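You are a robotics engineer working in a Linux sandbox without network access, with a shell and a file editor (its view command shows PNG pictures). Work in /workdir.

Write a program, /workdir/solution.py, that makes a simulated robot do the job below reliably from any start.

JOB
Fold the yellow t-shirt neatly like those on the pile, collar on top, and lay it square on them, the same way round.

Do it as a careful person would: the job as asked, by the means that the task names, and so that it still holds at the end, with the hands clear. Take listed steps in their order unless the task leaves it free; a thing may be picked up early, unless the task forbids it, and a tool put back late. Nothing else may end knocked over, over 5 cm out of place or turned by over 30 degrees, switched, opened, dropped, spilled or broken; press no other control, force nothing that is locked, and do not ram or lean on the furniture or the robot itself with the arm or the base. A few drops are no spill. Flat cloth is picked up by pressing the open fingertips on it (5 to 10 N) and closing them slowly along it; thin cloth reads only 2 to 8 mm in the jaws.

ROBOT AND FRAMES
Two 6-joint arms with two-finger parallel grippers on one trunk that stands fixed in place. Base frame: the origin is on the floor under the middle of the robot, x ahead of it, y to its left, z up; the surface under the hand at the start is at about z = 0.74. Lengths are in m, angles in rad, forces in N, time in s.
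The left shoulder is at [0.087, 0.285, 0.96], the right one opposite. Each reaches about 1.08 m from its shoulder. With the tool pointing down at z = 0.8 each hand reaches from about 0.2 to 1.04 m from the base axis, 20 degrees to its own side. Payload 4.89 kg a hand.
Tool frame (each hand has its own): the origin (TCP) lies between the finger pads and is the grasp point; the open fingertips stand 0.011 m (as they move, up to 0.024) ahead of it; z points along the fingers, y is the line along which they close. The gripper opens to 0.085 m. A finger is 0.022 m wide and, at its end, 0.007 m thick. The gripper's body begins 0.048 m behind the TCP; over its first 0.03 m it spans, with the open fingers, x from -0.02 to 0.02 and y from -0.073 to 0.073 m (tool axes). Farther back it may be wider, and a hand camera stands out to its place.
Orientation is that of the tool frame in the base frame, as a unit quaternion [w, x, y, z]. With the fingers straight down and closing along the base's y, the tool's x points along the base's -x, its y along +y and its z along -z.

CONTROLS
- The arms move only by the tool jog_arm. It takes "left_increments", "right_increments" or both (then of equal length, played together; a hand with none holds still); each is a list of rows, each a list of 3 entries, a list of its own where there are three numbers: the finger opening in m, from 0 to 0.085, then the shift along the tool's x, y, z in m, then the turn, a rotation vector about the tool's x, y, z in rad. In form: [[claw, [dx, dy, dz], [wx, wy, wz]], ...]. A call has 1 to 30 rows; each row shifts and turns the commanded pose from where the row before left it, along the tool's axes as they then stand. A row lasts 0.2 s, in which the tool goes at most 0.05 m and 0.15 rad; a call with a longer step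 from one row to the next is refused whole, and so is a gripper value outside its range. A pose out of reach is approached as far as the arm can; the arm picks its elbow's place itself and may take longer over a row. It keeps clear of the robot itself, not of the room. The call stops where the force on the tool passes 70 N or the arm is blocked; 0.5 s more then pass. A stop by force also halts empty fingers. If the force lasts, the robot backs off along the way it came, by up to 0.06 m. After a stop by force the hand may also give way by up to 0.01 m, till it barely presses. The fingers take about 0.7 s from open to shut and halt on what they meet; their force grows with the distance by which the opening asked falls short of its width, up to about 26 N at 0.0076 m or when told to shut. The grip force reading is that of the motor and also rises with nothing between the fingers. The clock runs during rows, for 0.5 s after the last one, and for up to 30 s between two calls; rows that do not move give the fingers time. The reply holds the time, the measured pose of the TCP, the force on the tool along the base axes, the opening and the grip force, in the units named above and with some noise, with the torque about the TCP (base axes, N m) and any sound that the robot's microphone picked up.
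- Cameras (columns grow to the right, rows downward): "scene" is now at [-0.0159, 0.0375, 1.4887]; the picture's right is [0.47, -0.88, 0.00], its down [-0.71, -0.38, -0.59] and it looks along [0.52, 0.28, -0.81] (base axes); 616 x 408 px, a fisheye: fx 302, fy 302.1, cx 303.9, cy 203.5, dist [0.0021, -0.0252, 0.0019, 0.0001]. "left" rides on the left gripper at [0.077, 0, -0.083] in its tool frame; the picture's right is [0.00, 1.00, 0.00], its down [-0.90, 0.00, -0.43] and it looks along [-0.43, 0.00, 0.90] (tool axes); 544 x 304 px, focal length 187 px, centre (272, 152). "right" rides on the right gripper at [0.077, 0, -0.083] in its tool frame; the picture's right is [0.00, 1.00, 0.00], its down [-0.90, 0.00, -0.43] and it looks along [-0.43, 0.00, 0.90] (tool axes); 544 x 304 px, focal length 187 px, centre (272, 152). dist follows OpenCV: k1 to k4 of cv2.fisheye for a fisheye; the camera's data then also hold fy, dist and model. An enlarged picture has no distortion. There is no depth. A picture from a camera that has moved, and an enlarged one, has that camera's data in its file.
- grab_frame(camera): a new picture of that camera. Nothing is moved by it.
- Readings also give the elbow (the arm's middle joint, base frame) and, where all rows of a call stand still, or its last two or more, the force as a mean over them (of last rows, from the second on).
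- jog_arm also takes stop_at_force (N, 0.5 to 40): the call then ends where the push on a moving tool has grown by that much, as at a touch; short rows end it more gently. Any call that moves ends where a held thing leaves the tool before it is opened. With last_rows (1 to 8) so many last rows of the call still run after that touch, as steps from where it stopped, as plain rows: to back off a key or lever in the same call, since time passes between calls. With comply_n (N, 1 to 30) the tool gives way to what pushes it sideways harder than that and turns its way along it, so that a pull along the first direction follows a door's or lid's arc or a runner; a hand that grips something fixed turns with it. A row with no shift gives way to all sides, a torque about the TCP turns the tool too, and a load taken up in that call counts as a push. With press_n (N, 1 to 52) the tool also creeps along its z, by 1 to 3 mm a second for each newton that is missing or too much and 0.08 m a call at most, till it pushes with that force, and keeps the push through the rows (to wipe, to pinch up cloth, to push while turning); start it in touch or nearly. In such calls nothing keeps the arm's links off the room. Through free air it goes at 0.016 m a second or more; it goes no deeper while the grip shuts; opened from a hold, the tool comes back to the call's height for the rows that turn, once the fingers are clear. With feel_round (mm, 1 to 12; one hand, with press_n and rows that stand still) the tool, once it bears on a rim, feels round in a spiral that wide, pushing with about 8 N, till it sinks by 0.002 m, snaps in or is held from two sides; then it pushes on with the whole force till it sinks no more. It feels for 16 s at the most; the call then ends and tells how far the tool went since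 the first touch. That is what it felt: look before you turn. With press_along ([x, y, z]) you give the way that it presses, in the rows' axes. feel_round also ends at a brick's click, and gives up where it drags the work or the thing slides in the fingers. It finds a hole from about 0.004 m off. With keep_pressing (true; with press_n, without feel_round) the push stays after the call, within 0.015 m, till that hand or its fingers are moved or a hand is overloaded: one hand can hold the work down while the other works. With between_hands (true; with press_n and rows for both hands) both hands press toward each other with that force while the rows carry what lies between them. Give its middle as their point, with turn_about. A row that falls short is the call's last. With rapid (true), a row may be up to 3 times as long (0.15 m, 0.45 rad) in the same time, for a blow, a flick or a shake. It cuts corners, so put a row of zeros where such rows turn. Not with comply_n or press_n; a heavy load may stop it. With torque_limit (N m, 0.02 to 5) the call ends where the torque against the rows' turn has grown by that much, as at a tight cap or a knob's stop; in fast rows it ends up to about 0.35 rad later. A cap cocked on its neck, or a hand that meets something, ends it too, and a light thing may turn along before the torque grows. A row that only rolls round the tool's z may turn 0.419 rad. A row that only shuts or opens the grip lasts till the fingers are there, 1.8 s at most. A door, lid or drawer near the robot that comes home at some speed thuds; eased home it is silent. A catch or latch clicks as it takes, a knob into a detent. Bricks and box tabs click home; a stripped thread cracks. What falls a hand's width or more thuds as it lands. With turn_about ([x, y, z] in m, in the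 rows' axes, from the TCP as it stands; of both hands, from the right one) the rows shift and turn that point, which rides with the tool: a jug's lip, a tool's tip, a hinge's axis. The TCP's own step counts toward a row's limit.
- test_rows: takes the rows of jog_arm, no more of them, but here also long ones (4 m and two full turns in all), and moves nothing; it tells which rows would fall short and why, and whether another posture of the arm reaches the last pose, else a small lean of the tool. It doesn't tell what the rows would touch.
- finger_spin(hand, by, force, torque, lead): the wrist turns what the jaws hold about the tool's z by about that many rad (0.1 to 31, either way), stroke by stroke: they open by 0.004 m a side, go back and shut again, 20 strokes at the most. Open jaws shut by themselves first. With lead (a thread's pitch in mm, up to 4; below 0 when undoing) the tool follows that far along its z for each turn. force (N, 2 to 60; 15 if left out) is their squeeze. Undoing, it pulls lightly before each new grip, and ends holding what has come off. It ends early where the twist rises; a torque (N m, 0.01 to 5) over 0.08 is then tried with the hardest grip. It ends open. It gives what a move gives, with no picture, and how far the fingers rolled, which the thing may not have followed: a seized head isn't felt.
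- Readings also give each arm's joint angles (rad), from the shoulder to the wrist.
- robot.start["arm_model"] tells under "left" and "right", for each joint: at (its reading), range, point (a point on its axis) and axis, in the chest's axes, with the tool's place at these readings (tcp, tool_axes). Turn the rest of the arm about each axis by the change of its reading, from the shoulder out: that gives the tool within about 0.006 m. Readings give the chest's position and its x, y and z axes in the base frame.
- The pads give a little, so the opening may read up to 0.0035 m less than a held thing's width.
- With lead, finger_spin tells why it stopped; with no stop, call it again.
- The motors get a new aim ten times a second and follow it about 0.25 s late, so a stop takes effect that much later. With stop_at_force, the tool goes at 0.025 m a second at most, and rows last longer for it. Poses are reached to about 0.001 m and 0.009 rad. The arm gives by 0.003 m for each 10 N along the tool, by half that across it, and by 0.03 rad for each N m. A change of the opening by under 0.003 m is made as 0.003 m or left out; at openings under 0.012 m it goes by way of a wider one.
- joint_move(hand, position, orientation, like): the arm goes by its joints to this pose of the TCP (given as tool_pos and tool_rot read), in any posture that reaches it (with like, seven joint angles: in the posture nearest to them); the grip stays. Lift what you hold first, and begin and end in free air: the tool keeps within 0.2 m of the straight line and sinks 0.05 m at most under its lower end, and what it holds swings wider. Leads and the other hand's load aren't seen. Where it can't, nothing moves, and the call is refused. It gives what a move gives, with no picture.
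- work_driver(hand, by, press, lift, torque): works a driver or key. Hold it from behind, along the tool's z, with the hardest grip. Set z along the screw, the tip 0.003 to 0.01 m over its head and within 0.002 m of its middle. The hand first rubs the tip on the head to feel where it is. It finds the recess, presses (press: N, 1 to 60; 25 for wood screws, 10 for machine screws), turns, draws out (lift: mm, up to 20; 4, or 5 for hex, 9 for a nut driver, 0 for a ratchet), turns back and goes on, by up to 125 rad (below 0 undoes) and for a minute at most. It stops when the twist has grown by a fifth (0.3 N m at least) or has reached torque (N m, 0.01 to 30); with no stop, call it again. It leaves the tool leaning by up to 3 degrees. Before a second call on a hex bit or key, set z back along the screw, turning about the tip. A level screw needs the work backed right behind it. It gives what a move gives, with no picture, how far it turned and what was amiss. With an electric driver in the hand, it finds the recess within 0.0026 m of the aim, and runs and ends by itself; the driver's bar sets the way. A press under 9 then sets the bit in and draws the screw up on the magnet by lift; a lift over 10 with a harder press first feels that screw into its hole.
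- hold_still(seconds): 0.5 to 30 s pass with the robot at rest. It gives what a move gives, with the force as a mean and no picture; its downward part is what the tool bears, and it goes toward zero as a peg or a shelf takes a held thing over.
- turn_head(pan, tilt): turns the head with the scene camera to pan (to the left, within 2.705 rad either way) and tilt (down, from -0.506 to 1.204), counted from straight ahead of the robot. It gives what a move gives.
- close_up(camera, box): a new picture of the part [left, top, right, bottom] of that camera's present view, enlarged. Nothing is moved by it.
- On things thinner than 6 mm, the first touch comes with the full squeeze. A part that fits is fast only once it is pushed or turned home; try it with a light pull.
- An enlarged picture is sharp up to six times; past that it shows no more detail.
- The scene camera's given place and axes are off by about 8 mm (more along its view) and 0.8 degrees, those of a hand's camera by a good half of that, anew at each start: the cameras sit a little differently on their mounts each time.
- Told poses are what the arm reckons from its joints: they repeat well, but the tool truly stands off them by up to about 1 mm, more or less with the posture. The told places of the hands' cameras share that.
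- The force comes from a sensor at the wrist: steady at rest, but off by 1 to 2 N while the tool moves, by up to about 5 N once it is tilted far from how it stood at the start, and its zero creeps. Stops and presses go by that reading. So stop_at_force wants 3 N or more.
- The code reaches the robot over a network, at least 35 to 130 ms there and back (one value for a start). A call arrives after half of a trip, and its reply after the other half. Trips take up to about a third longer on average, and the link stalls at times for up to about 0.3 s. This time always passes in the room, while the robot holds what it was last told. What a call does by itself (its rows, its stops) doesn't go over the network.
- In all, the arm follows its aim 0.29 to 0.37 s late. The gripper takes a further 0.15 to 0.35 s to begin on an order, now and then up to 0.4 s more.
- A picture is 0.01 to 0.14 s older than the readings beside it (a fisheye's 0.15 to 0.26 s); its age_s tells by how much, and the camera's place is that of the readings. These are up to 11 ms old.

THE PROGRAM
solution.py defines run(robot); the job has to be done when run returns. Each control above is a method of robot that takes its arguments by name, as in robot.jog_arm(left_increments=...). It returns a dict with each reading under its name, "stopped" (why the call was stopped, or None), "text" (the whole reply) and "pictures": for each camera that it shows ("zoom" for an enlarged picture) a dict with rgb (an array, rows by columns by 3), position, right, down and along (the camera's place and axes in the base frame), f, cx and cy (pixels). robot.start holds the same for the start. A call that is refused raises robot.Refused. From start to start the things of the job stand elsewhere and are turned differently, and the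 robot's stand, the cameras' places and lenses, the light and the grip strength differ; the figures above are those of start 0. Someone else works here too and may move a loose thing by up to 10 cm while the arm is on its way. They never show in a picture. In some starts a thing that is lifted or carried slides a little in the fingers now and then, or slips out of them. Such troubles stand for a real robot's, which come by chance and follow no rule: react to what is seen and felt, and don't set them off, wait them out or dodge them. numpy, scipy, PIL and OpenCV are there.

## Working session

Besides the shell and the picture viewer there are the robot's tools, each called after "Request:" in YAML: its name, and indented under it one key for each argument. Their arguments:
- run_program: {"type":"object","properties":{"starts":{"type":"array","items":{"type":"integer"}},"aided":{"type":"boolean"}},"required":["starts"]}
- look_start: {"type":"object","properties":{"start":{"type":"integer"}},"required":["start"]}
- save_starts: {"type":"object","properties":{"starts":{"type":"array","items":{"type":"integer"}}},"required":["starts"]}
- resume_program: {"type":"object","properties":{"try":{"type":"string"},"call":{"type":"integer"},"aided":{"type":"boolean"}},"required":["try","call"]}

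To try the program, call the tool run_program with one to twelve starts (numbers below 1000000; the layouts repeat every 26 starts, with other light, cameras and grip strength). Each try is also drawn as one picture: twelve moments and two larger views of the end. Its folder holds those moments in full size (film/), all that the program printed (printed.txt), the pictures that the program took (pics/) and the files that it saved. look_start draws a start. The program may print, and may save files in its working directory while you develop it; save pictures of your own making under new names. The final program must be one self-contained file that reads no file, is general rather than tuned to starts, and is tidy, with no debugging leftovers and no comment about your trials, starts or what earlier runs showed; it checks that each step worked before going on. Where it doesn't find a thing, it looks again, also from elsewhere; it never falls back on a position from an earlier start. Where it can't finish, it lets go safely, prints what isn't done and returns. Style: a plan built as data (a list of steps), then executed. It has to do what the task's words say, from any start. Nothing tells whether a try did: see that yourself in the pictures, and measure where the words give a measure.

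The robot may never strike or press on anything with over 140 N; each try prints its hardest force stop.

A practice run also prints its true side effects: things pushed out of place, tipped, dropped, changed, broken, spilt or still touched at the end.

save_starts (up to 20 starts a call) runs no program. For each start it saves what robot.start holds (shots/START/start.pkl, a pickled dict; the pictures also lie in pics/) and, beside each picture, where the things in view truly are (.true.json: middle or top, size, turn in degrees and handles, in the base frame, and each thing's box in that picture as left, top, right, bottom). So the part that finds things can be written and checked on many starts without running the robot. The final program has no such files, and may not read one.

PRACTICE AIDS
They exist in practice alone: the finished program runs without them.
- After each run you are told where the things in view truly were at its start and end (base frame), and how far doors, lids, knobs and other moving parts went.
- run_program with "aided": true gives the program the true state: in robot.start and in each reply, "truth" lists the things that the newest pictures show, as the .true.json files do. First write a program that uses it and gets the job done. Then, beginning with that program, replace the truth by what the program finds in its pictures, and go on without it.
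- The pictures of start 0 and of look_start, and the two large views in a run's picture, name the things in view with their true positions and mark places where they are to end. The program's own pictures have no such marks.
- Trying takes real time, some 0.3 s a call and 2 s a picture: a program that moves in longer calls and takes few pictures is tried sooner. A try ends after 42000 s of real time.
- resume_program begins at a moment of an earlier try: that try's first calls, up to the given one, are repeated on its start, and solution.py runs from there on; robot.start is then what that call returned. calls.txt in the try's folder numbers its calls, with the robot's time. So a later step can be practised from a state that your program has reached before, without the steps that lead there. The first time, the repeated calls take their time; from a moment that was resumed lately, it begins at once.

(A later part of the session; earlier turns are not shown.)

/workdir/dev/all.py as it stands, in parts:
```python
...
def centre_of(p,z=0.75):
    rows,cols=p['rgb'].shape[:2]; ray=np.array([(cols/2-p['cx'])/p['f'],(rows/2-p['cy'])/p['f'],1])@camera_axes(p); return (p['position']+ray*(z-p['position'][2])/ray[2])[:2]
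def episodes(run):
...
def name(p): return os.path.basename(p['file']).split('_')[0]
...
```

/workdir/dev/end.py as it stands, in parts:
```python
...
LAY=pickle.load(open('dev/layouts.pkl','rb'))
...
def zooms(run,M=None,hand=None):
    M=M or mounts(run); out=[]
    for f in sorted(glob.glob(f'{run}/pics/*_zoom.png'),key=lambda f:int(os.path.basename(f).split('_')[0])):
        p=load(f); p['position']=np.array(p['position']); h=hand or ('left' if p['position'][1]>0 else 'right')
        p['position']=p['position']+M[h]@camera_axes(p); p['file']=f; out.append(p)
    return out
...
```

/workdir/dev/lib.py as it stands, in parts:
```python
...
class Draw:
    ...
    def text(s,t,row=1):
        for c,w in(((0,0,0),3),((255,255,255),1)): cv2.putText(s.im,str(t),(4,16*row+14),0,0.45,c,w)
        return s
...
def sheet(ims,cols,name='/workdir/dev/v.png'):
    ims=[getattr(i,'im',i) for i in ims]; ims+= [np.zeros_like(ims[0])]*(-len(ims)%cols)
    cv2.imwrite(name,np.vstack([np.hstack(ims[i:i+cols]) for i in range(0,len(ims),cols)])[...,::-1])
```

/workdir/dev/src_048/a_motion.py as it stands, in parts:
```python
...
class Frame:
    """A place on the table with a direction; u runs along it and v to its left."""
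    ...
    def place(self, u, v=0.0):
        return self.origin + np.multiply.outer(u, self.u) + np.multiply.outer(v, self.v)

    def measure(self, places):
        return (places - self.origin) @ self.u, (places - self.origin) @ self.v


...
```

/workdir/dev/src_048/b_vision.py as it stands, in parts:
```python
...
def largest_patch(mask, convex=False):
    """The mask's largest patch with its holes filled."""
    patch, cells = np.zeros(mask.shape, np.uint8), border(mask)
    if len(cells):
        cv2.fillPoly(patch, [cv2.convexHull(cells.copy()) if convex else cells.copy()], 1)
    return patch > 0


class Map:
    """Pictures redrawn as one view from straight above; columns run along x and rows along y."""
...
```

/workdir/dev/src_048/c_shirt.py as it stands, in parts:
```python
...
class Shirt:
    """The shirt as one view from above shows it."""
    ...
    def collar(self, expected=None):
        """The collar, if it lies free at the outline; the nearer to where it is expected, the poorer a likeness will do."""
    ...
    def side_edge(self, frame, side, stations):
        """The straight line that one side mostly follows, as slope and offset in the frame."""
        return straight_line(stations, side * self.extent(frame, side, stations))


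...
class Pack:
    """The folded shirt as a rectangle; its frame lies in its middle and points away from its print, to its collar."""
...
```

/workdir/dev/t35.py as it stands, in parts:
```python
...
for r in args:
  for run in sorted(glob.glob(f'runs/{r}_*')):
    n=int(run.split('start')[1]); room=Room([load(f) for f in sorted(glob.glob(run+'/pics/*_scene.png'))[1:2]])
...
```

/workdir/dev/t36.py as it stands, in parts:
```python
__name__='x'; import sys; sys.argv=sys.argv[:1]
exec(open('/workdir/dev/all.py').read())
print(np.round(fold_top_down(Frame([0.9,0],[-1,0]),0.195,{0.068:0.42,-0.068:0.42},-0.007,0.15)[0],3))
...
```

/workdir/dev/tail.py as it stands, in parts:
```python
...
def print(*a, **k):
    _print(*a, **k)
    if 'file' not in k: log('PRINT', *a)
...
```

View /workdir/dev/v.png

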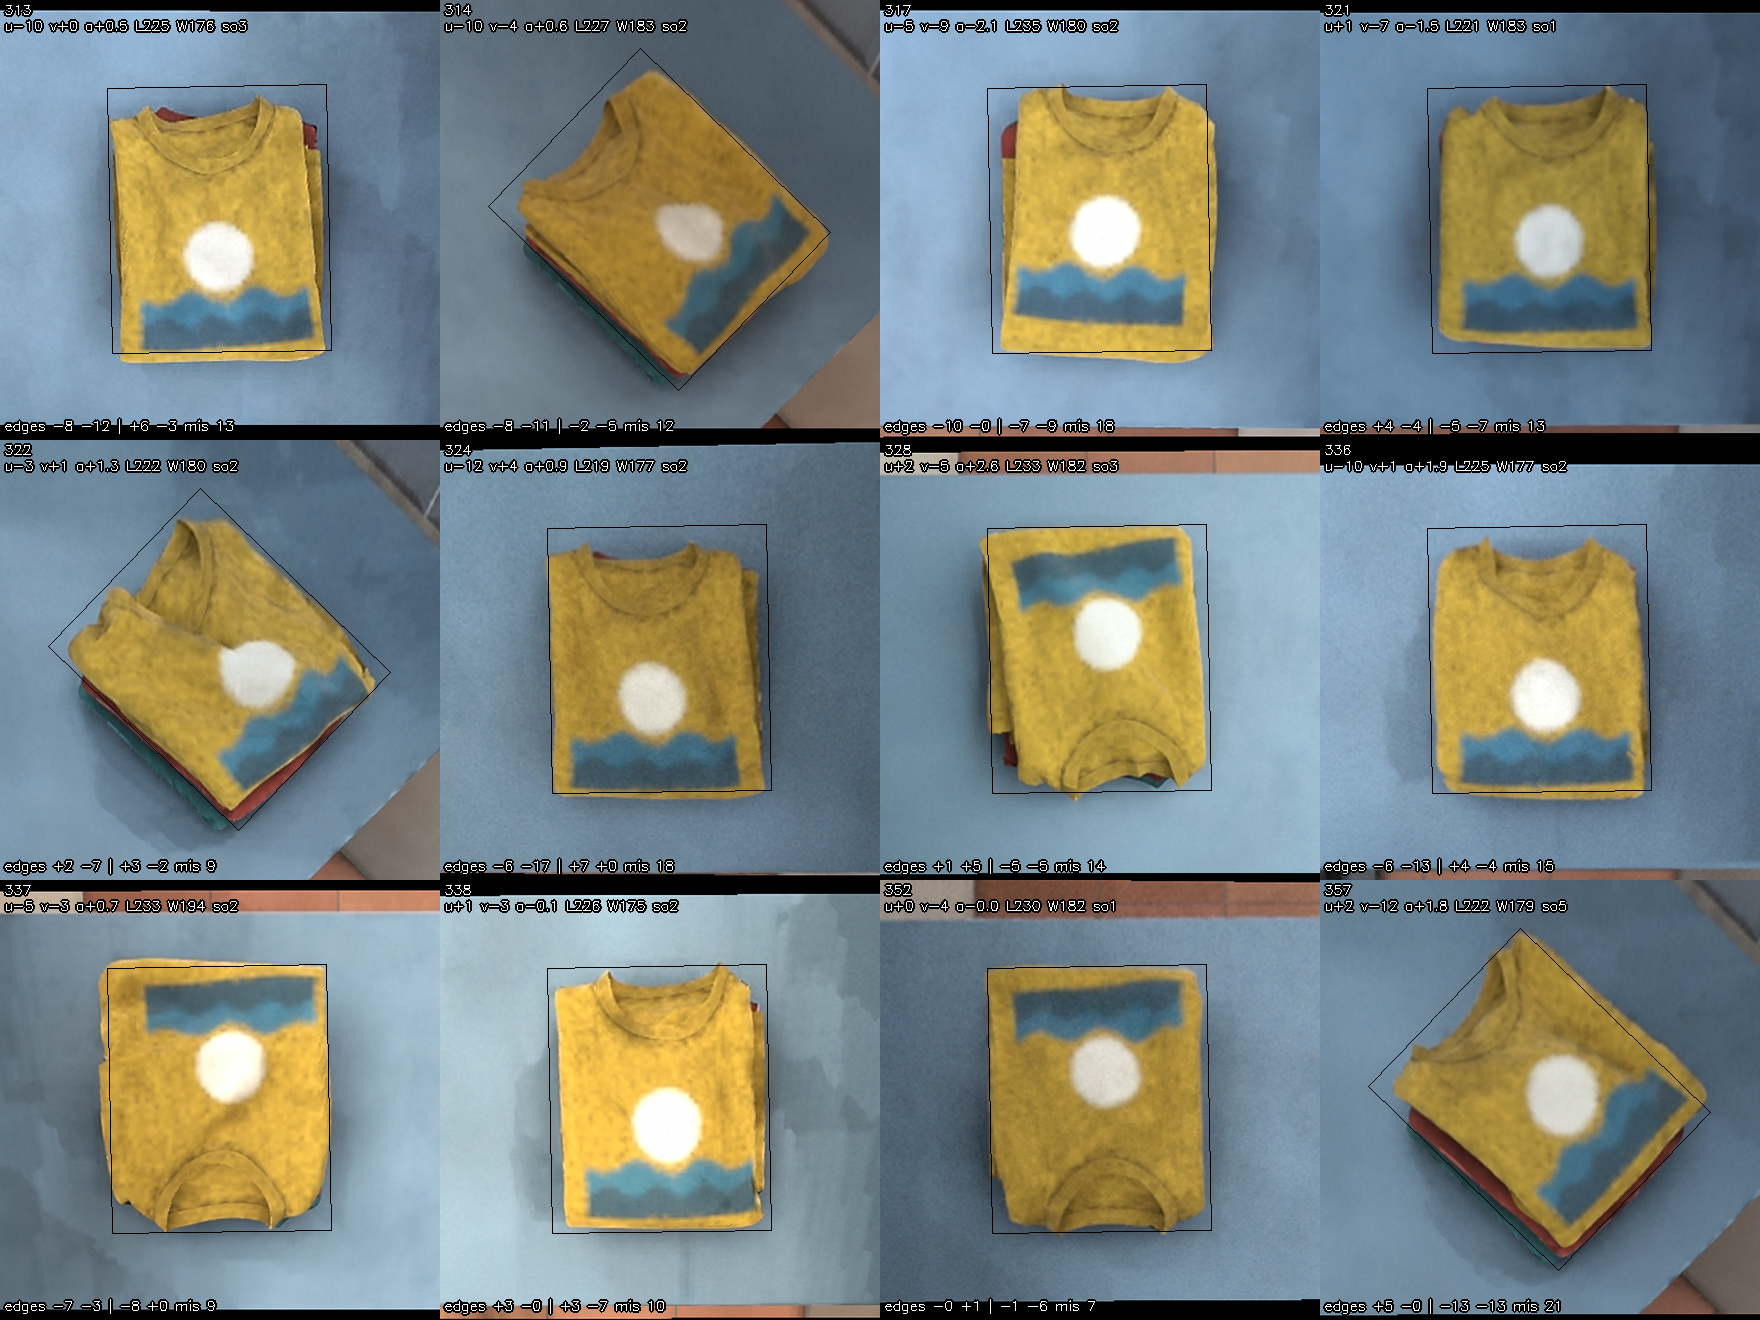

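View /workdir/dev/w.png

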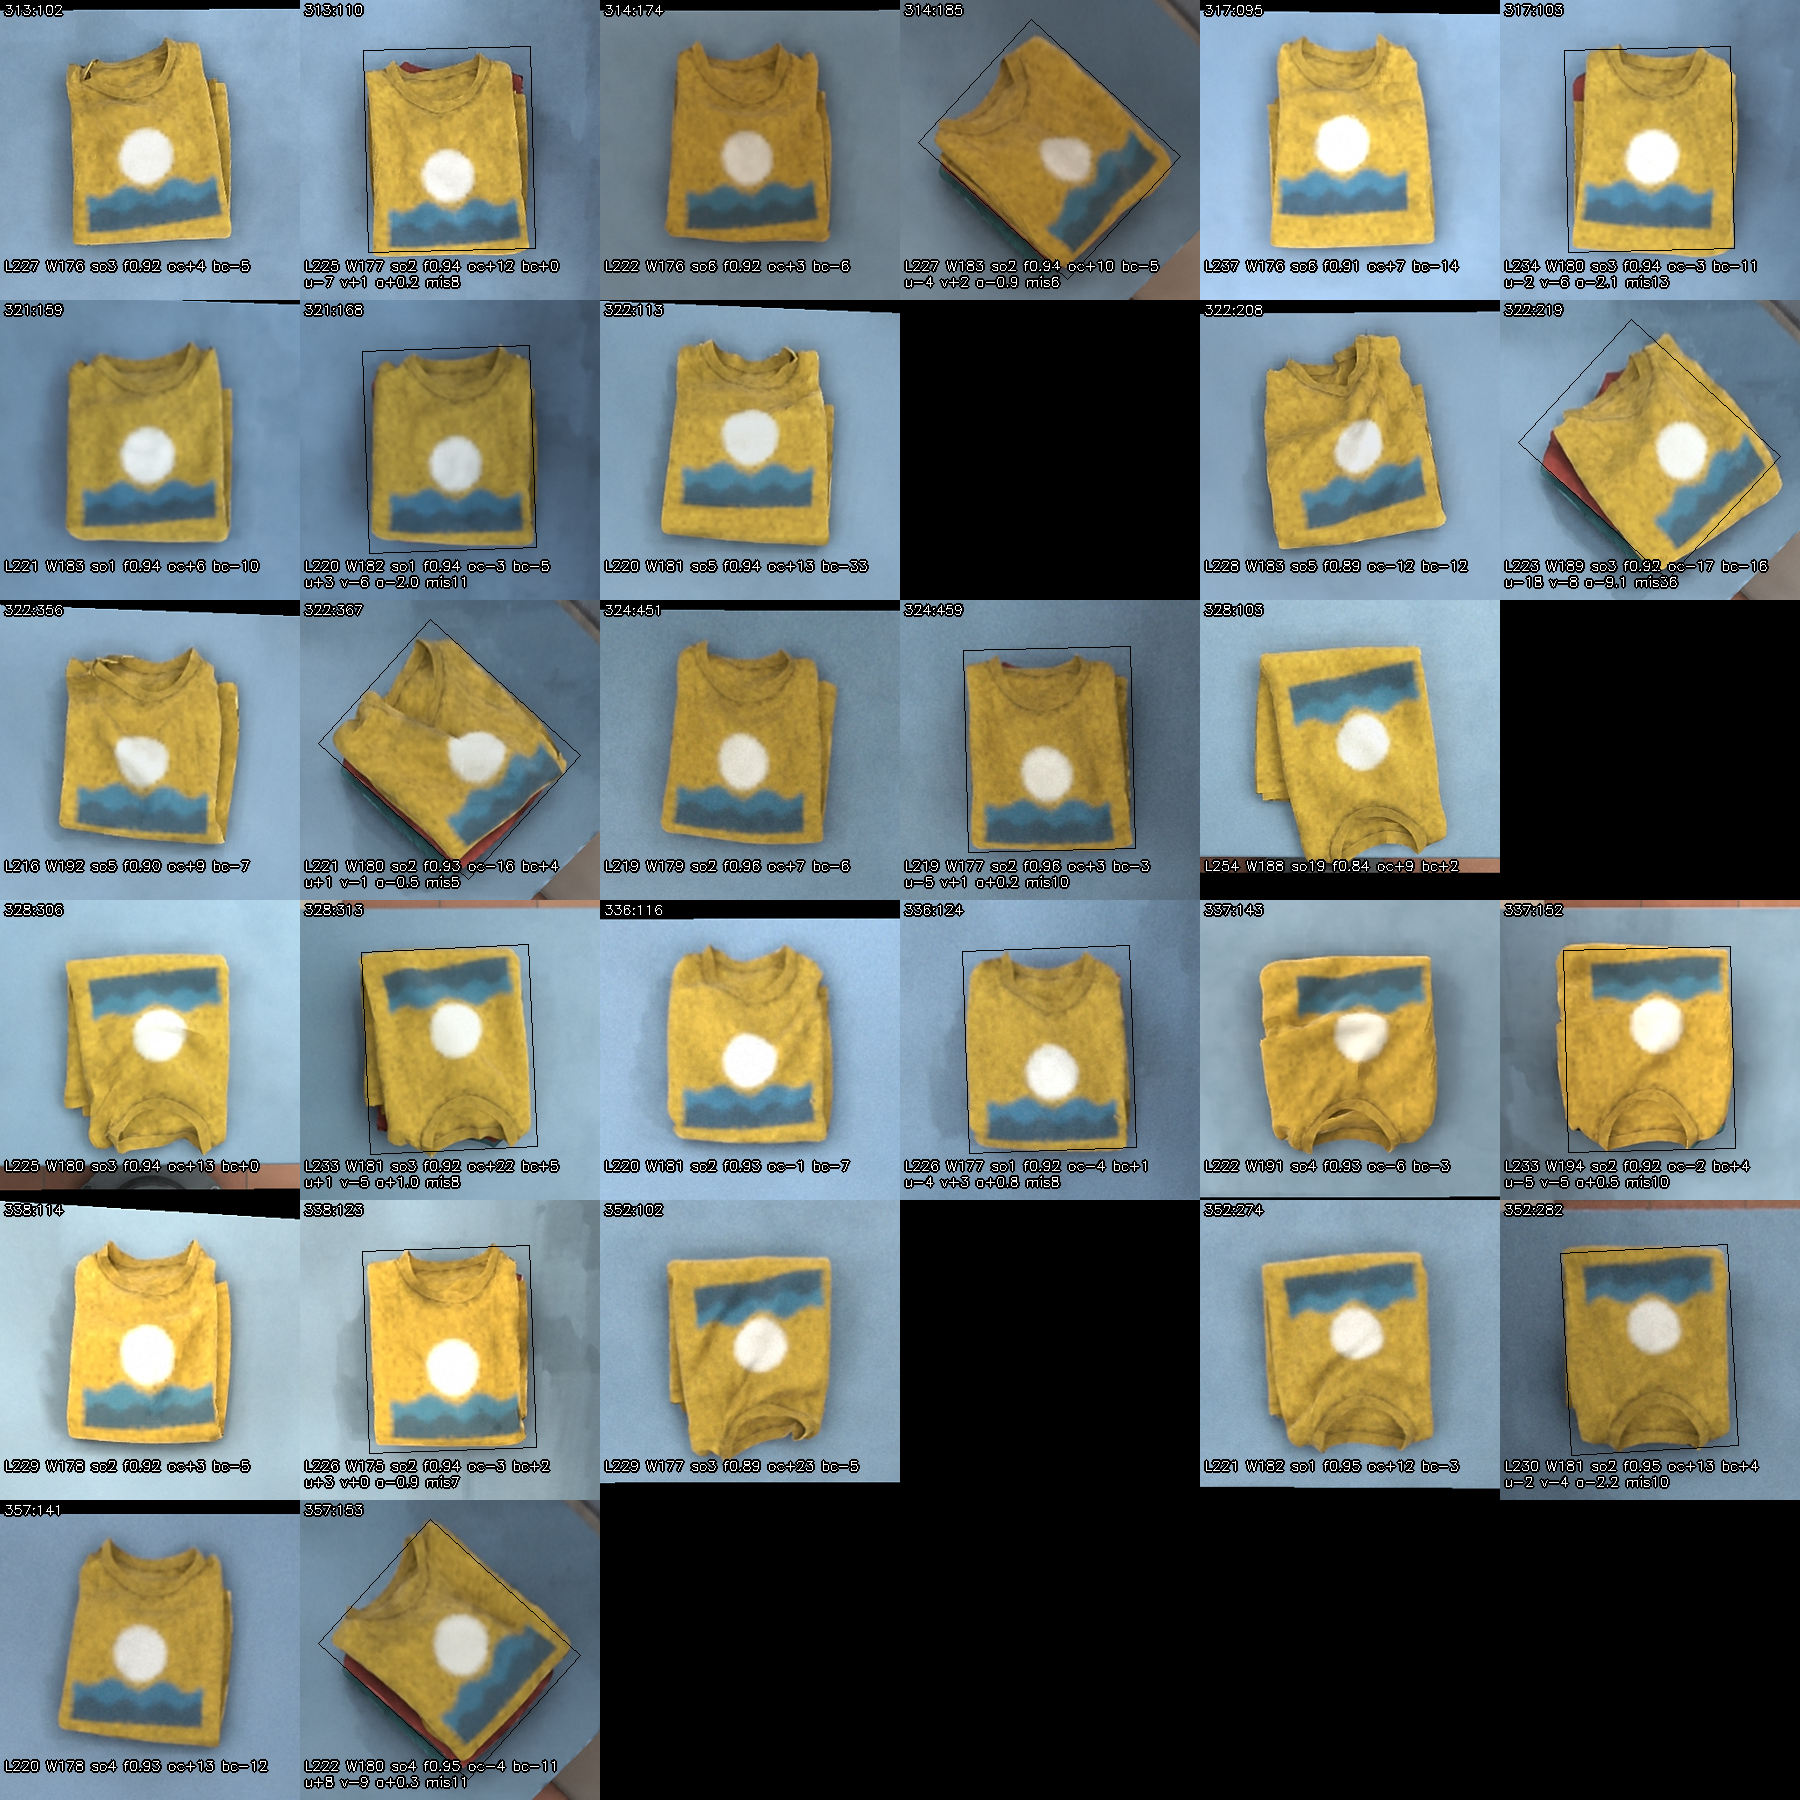

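View /workdir/runs/048_start322/film.png

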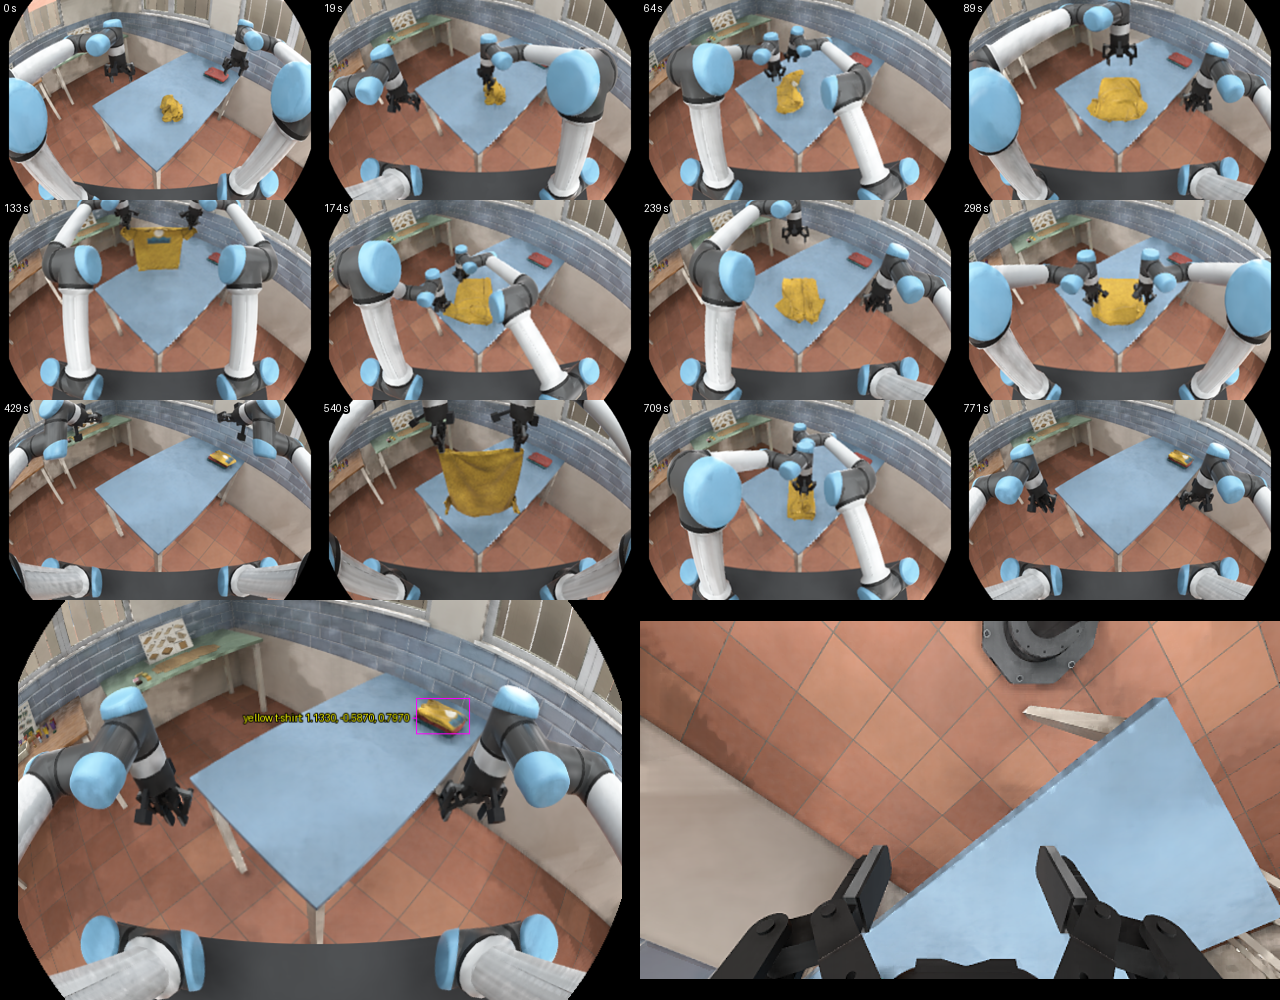

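```bash
cd /workdir; cat dev/zs.py; cat > dev/t37.py <<'E'
"""strip vs pack: collar offsets"""
__name__='x'; import sys; args=sys.argv[1:]; sys.argv=sys.argv[:1]
exec(open('/workdir/dev/all.py').read())
rows=[]; ims=[]
for r in args:
  for run in sorted(glob.glob(f'runs/{r}_*')):
    n=int(run.split('start')[1]); c,u=LAY[n%26][:2]; Z=zooms(run); names=[z['file'] for z in Z]
    for pp,pk,st,_ in episodes(run):
        i=names.index(pp['file']); pics=Z[i-3:i-1]; way=np.array([-1.0 if u[0]>0 else 1.0,0])
        v=Map(pics,[0.7,0],0.5,0.007); s=Shirt(v,largest_patch(v.yellow)); f=Frame(s.middle,way); stn=np.arange(-0.16,0.15,0.01)
        (a,l),(b,rr)=(s.side_edge(f,sd,stn) for sd in(1,-1)); ax=Frame(f.place(0,(l+rr)/2),f.u+(a+b)/2*f.v); col=s.collar(ax.place(0.2))
        off=-1e3*ax.measure(col.frame.origin)[1] if col else np.nan
        v2=Map([pk],centre_of(pk),0.35,0.016); s2=Shirt(v2,largest_patch(v2.yellow)); k=Pack(s2); c2=s2.collar(k.frame.place(k.length/2))
        disc=1e3*k.frame.measure(np.median(v2.xy[s2.disc],0))[1]
        print(r,n,name(pk),'strip off %+.0f (odds %.1f) w@hem %.0f w@top %.0f | pack oc %+.0f disc %+.0f turn %+.1f'%(off,col.odds if col else 0,1e3*(l-rr-(a-b)*0.2),1e3*(l-rr+(a-b)*0.2),1e3*k.off_centre,disc,np.degrees(k.frame.u@ax.v)))
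        rows.append((int(r),off,1e3*k.off_centre,disc))
        ims.append(Draw(Map(pics,s.middle,0.24,0.007,0.001),300).text(f'{n}:{name(pk)}',0))
rows=np.array(rows)
for r in args:
    q=rows[(rows[:,0]==int(r))&np.isfinite(rows[:,1])]; print(r,q.mean(0),q.std(0),np.polyfit(q[:,1],q[:,2],1),np.corrcoef(q[:,1:].T)[0])
sheet(ims[-18:],6)
E
python3 dev/t37.py 044 048
```

```text
"""thumbnails of the zoom pictures of a clean run: zs.py DIR first last [size] [cols]"""
__name__='x'; exec(open('/workdir/dev/end.py').read())
run=sys.argv[1]; a,b=int(sys.argv[2]),int(sys.argv[3]); size=int(sys.argv[4]) if len(sys.argv)>4 else 156; ims=[]
for p in zooms(run):
    k=int(os.path.basename(p['file']).split('_')[0])
    if not a<=k<=b: continue
    rows,cols=p['rgb'].shape[:2]; ray=np.array([(cols/2-p['cx'])/p['f'],(rows/2-p['cy'])/p['f'],1])@camera_axes(p); c=(p['position']+ray*(0.75-p['position'][2])/ray[2])[:2]
    hover=p['position'][2]<1.1
    d=Draw(Map([p],c,0.12 if hover else 0.28,0.01,0.002),size).text(f"{k}{'h' if hover else ''} {c[0]:.2f},{c[1]:.2f}",0); ims.append(d)
sheet(ims,int(sys.argv[5]) if len(sys.argv)>5 else 1880//size); print(len(ims))
044 287 103 strip off +4 (odds 4.8) w@hem 181 w@top 182 | pack oc -3 disc -3 turn -2.5
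044 287 240 strip off -1 (odds 4.7) w@hem 179 w@top 174 | pack oc -3 disc -5 turn +1.5
044 290 144 strip off -2 (odds 4.3) w@hem 167 w@top 181 | pack oc +4 disc +4 turn -0.6
044 295 114 strip off -1 (odds 4.7) w@hem 191 w@top 175 | pack oc -16 disc -11 turn -4.5
044 295 238 strip off -2 (odds 4.5) w@hem 175 w@top 176 | pack oc -5 disc -5 turn -0.5
044 295 386 strip off -7 (odds 4.1) w@hem 173 w@top 180 | pack oc -10 disc -10 turn +3.3
044 296 136 strip off +2 (odds 4.1) w@hem 180 w@top 172 | pack oc -15 disc -6 turn -5.9
044 302 125 strip off -8 (odds 3.6) w@hem 181 w@top 178 | pack oc -10 disc +0 turn -1.1
044 302 133 strip off -16 (odds 2.3) w@hem 139 w@top 207 | pack oc -10 disc +2 turn +1.4
044 310 118 strip off -8 (odds 4.5) w@hem 177 w@top 182 | pack oc -4 disc -6 turn -0.1
044 310 236 strip off +14 (odds 2.4) w@hem 184 w@top 177 | pack oc +5 disc +5 turn -0.2
044 311 103 strip off -4 (odds 3.1) w@hem 177 w@top 178 | pack oc -11 disc -4 turn +1.4
044 311 257 strip off +1 (odds 4.3) w@hem 185 w@top 166 | pack oc -6 disc -0 turn -0.8
044 311 266 strip off -5 (odds 4.1) w@hem 178 w@top 186 | pack oc -6 disc -1 turn -0.3
044 312 118 strip off +1 (odds 3.7) w@hem 195 w@top 185 | pack oc -11 disc -1 turn -4.8
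044 312 333 strip off +4 (odds 4.7) w@hem 193 w@top 173 | pack oc +2 disc +2 turn -0.0
044 320 133 strip off +7 (odds 4.8) w@hem 162 w@top 182 | pack oc +7 disc +7 turn +1.5
044 326 208 strip off -7 (odds 4.2) w@hem 184 w@top 199 | pack oc -11 disc -11 turn +5.8
044 326 445 strip off -2 (odds 3.7) w@hem 182 w@top 177 | pack oc +14 disc +14 turn -0.7
044 331 118 strip off -2 (odds 4.4) w@hem 200 w@top 172 | pack oc -11 disc -14 turn +0.8
044 331 279 strip off +4 (odds 4.2) w@hem 192 w@top 181 | pack oc +2 disc -4 turn -5.0
044 331 392 strip off -10 (odds 4.5) w@hem 185 w@top 188 | pack oc -8 disc -8 turn +3.7
044 345 115 strip off +11 (odds 4.0) w@hem 178 w@top 156 | pack oc +2 disc +2 turn -1.5
048 313 102 strip off -2 (odds 4.4) w@hem 177 w@top 168 | pack oc +4 disc +4 turn +0.1
048 314 174 strip off +13 (odds 4.0) w@hem 186 w@top 181 | pack oc +3 disc +3 turn -0.7
048 317 095 strip off +12 (odds 4.4) w@hem 177 w@top 177 | pack oc +7 disc +7 turn +0.6
048 321 159 strip off -7 (odds 3.6) w@hem 167 w@top 178 | pack oc +6 disc +1 turn +1.4
048 322 113 strip off +3 (odds 3.3) w@hem 178 w@top 184 | pack oc +13 disc +2 turn +3.9
048 322 208 strip off +11 (odds 2.5) w@hem 182 w@top 187 | pack oc -12 disc -12 turn -3.9
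048 322 356 strip off -8 (odds 4.1) w@hem 166 w@top 183 | pack oc +9 disc +9 turn +5.1
048 324 451 strip off +2 (odds 3.9) w@hem 182 w@top 173 | pack oc +7 disc +7 turn +5.4
048 328 103 strip off +4 (odds 4.3) w@hem 183 w@top 175 | pack oc +9 disc +15 turn -10.4
048 328 306 strip off +8 (odds 3.8) w@hem 179 w@top 169 | pack oc +13 disc +13 turn +1.7
048 336 116 strip off +3 (odds 4.3) w@hem 172 w@top 168 | pack oc -1 disc +1 turn -2.0
048 337 143 strip off -1 (odds 4.2) w@hem 178 w@top 189 | pack oc -6 disc +14 turn -5.0
048 338 114 strip off -5 (odds 3.7) w@hem 169 w@top 172 | pack oc +3 disc +3 turn +3.8
048 352 102 strip off +7 (odds 2.2) w@hem 170 w@top 180 | pack oc +23 disc +12 turn -1.0
048 352 274 strip off +0 (odds 3.1) w@hem 181 w@top 183 | pack oc +12 disc +10 turn +3.1
048 357 141 strip off +2 (odds 4.5) w@hem 169 w@top 176 | pack oc +13 disc +12 turn +5.9
044 [44.    -1.25  -4.61  -2.372] [0.    6.655 7.441 6.352] [ 0.538 -3.937] [1.    0.481 0.316]
048 [48.     2.673  6.351  6.384] [0.    6.465 7.937 6.513] [-0.032  6.436] [ 1.    -0.026 -0.165]
```

View /workdir/dev/v.png

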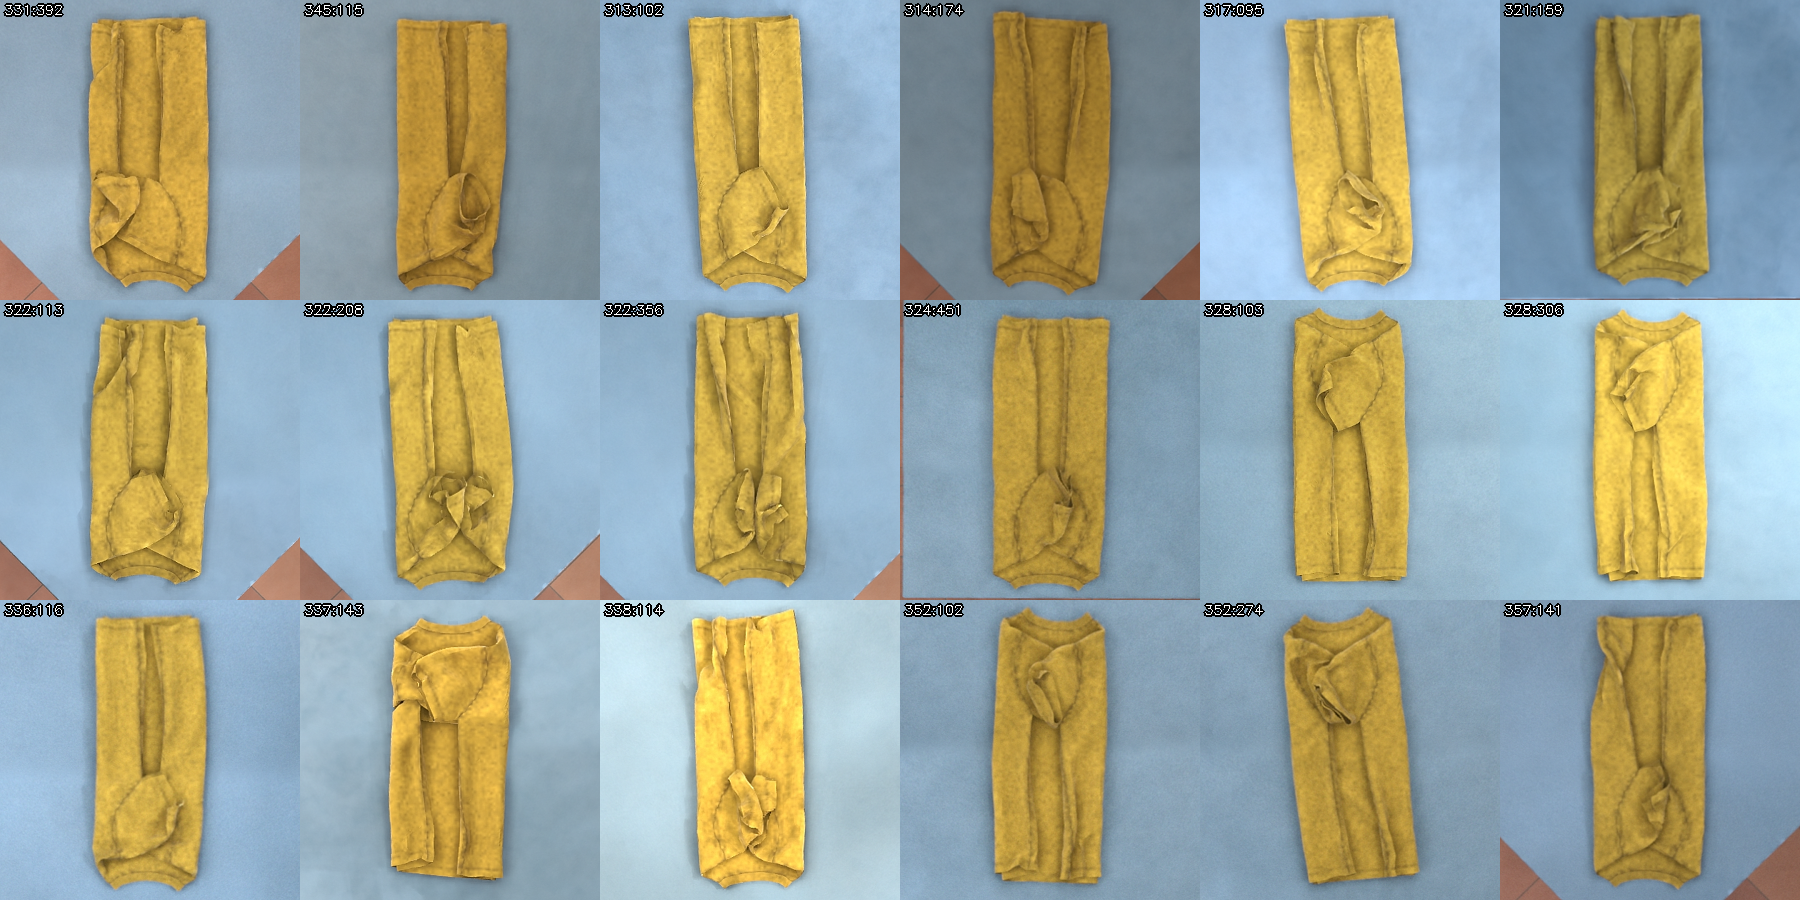

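```bash
cd /workdir; python3 - <<'E'
import cv2,numpy as np,glob
ims=[]
for r,k in (('322','367'),('322','219'),('357','153'),('314','185'),('322','356'),('314','002')):
    f=glob.glob(f'runs/048_start{r}/pics/{k}_zoom.png') or sorted(glob.glob(f'runs/048_start{r}/pics/*_zoom.png'))[1:2]
    a=cv2.imread(f[0]); print(f,a.shape); h,w=a.shape[:2]; a=a[:,w//5:w-w//5]; ims.append(cv2.resize(a,(600,560),interpolation=cv2.INTER_CUBIC))
cv2.imwrite('dev/v.png',np.vstack([np.hstack(ims[:3]),np.hstack(ims[3:])]))
E
```

```text
['runs/048_start322/pics/367_zoom.png'] (304, 544, 3)
['runs/048_start322/pics/219_zoom.png'] (304, 544, 3)
['runs/048_start357/pics/153_zoom.png'] (304, 544, 3)
['runs/048_start314/pics/185_zoom.png'] (304, 544, 3)
['runs/048_start322/pics/356_zoom.png'] (304, 544, 3)
['runs/048_start314/pics/012_zoom.png'] (304, 544, 3)
```

View /workdir/dev/v.png

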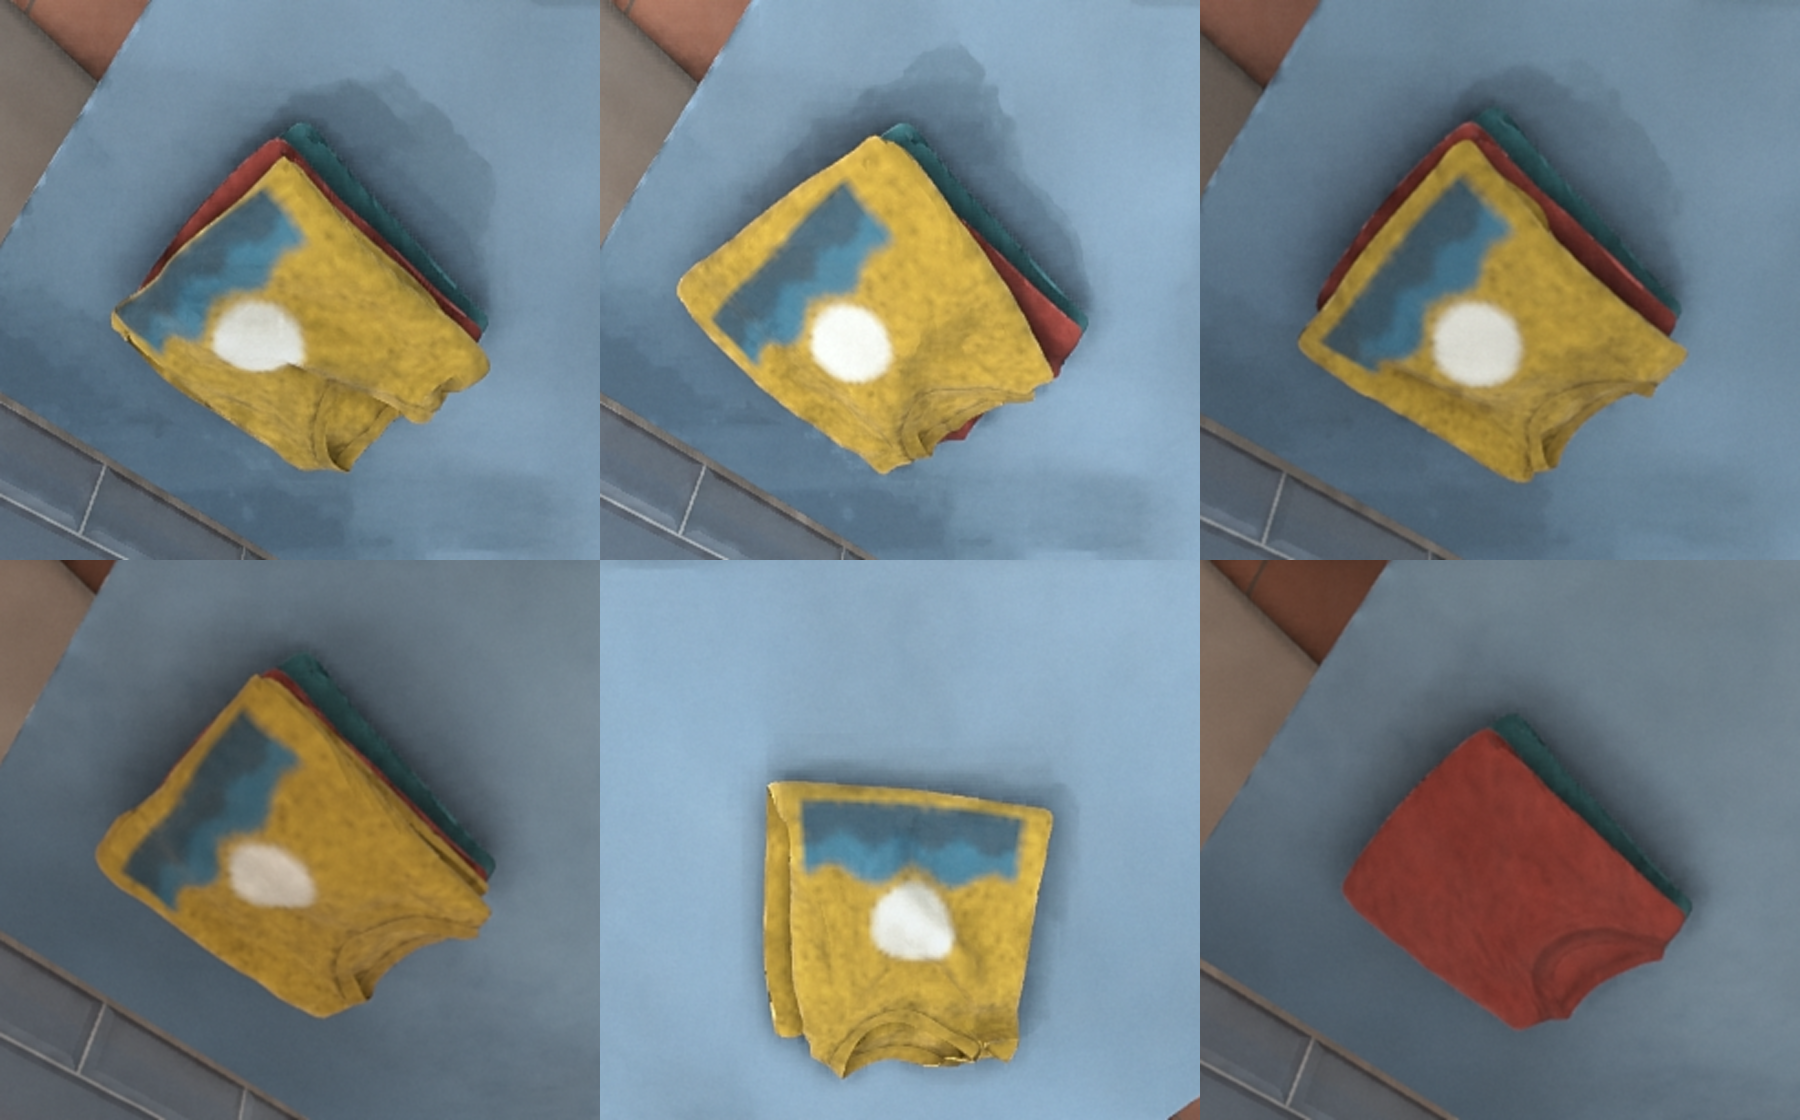

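```bash
cd /workdir; cat > dev/t38.py <<'E'
"""stereo heights"""
__name__='x'; import sys; args=sys.argv[1:]; sys.argv=sys.argv[:1]
exec(open('/workdir/dev/all.py').read())
def relief(pictures,centre,heights,half=0.16,cell=0.001,win=0.007):
    def grain(p,h):
        v=Map([p],centre,half,h,cell); s=np.log(np.maximum(v.rgb.sum(2),0)+20); g=gaussian_filter(s,0.001/cell)-gaussian_filter(s,0.004/cell)
        return g/np.sqrt(gaussian_filter(g*g,0.004/cell)+1e-6)*v.seen
    fit=np.array([gaussian_filter(grain(pictures[0],h)*grain(pictures[1],h),win/cell) for h in heights])
    return heights[fit.argmax(0)],fit.max(0)
def show(pics,c,hs,tag,lo,hi):
    H,q=relief(pics,c,hs); v=Map(pics[-1:],c,0.16,np.median(H[q>0.4]) if (q>0.4).any() else 0.02,0.001)
    col=cv2.applyColorMap(((H-lo)/(hi-lo)*255).clip(0,255).astype(np.uint8),cv2.COLORMAP_JET)[...,::-1]*(q>0.35)[...,None]
    return [Draw(v,300).text(tag,0),Draw(v,300,col).text('q %.2f'%np.median(q[110:210,110:210]),0)]
if __name__=='x' and args:
  ims=[]
  for run in sorted(glob.glob(f'runs/{args[0]}_*')):
    n=int(run.split('start')[1]); c,u=LAY[n%26][:2]; Z=zooms(run)
    ims+=show(Z[:2],c,np.arange(0,0.07,0.002),n,0,0.06)
  sheet(ims,6)
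E
time python3 dev/t38.py 048
```

```text
real	0m25.918s
user	0m24.311s
sys	0m1.152s
```

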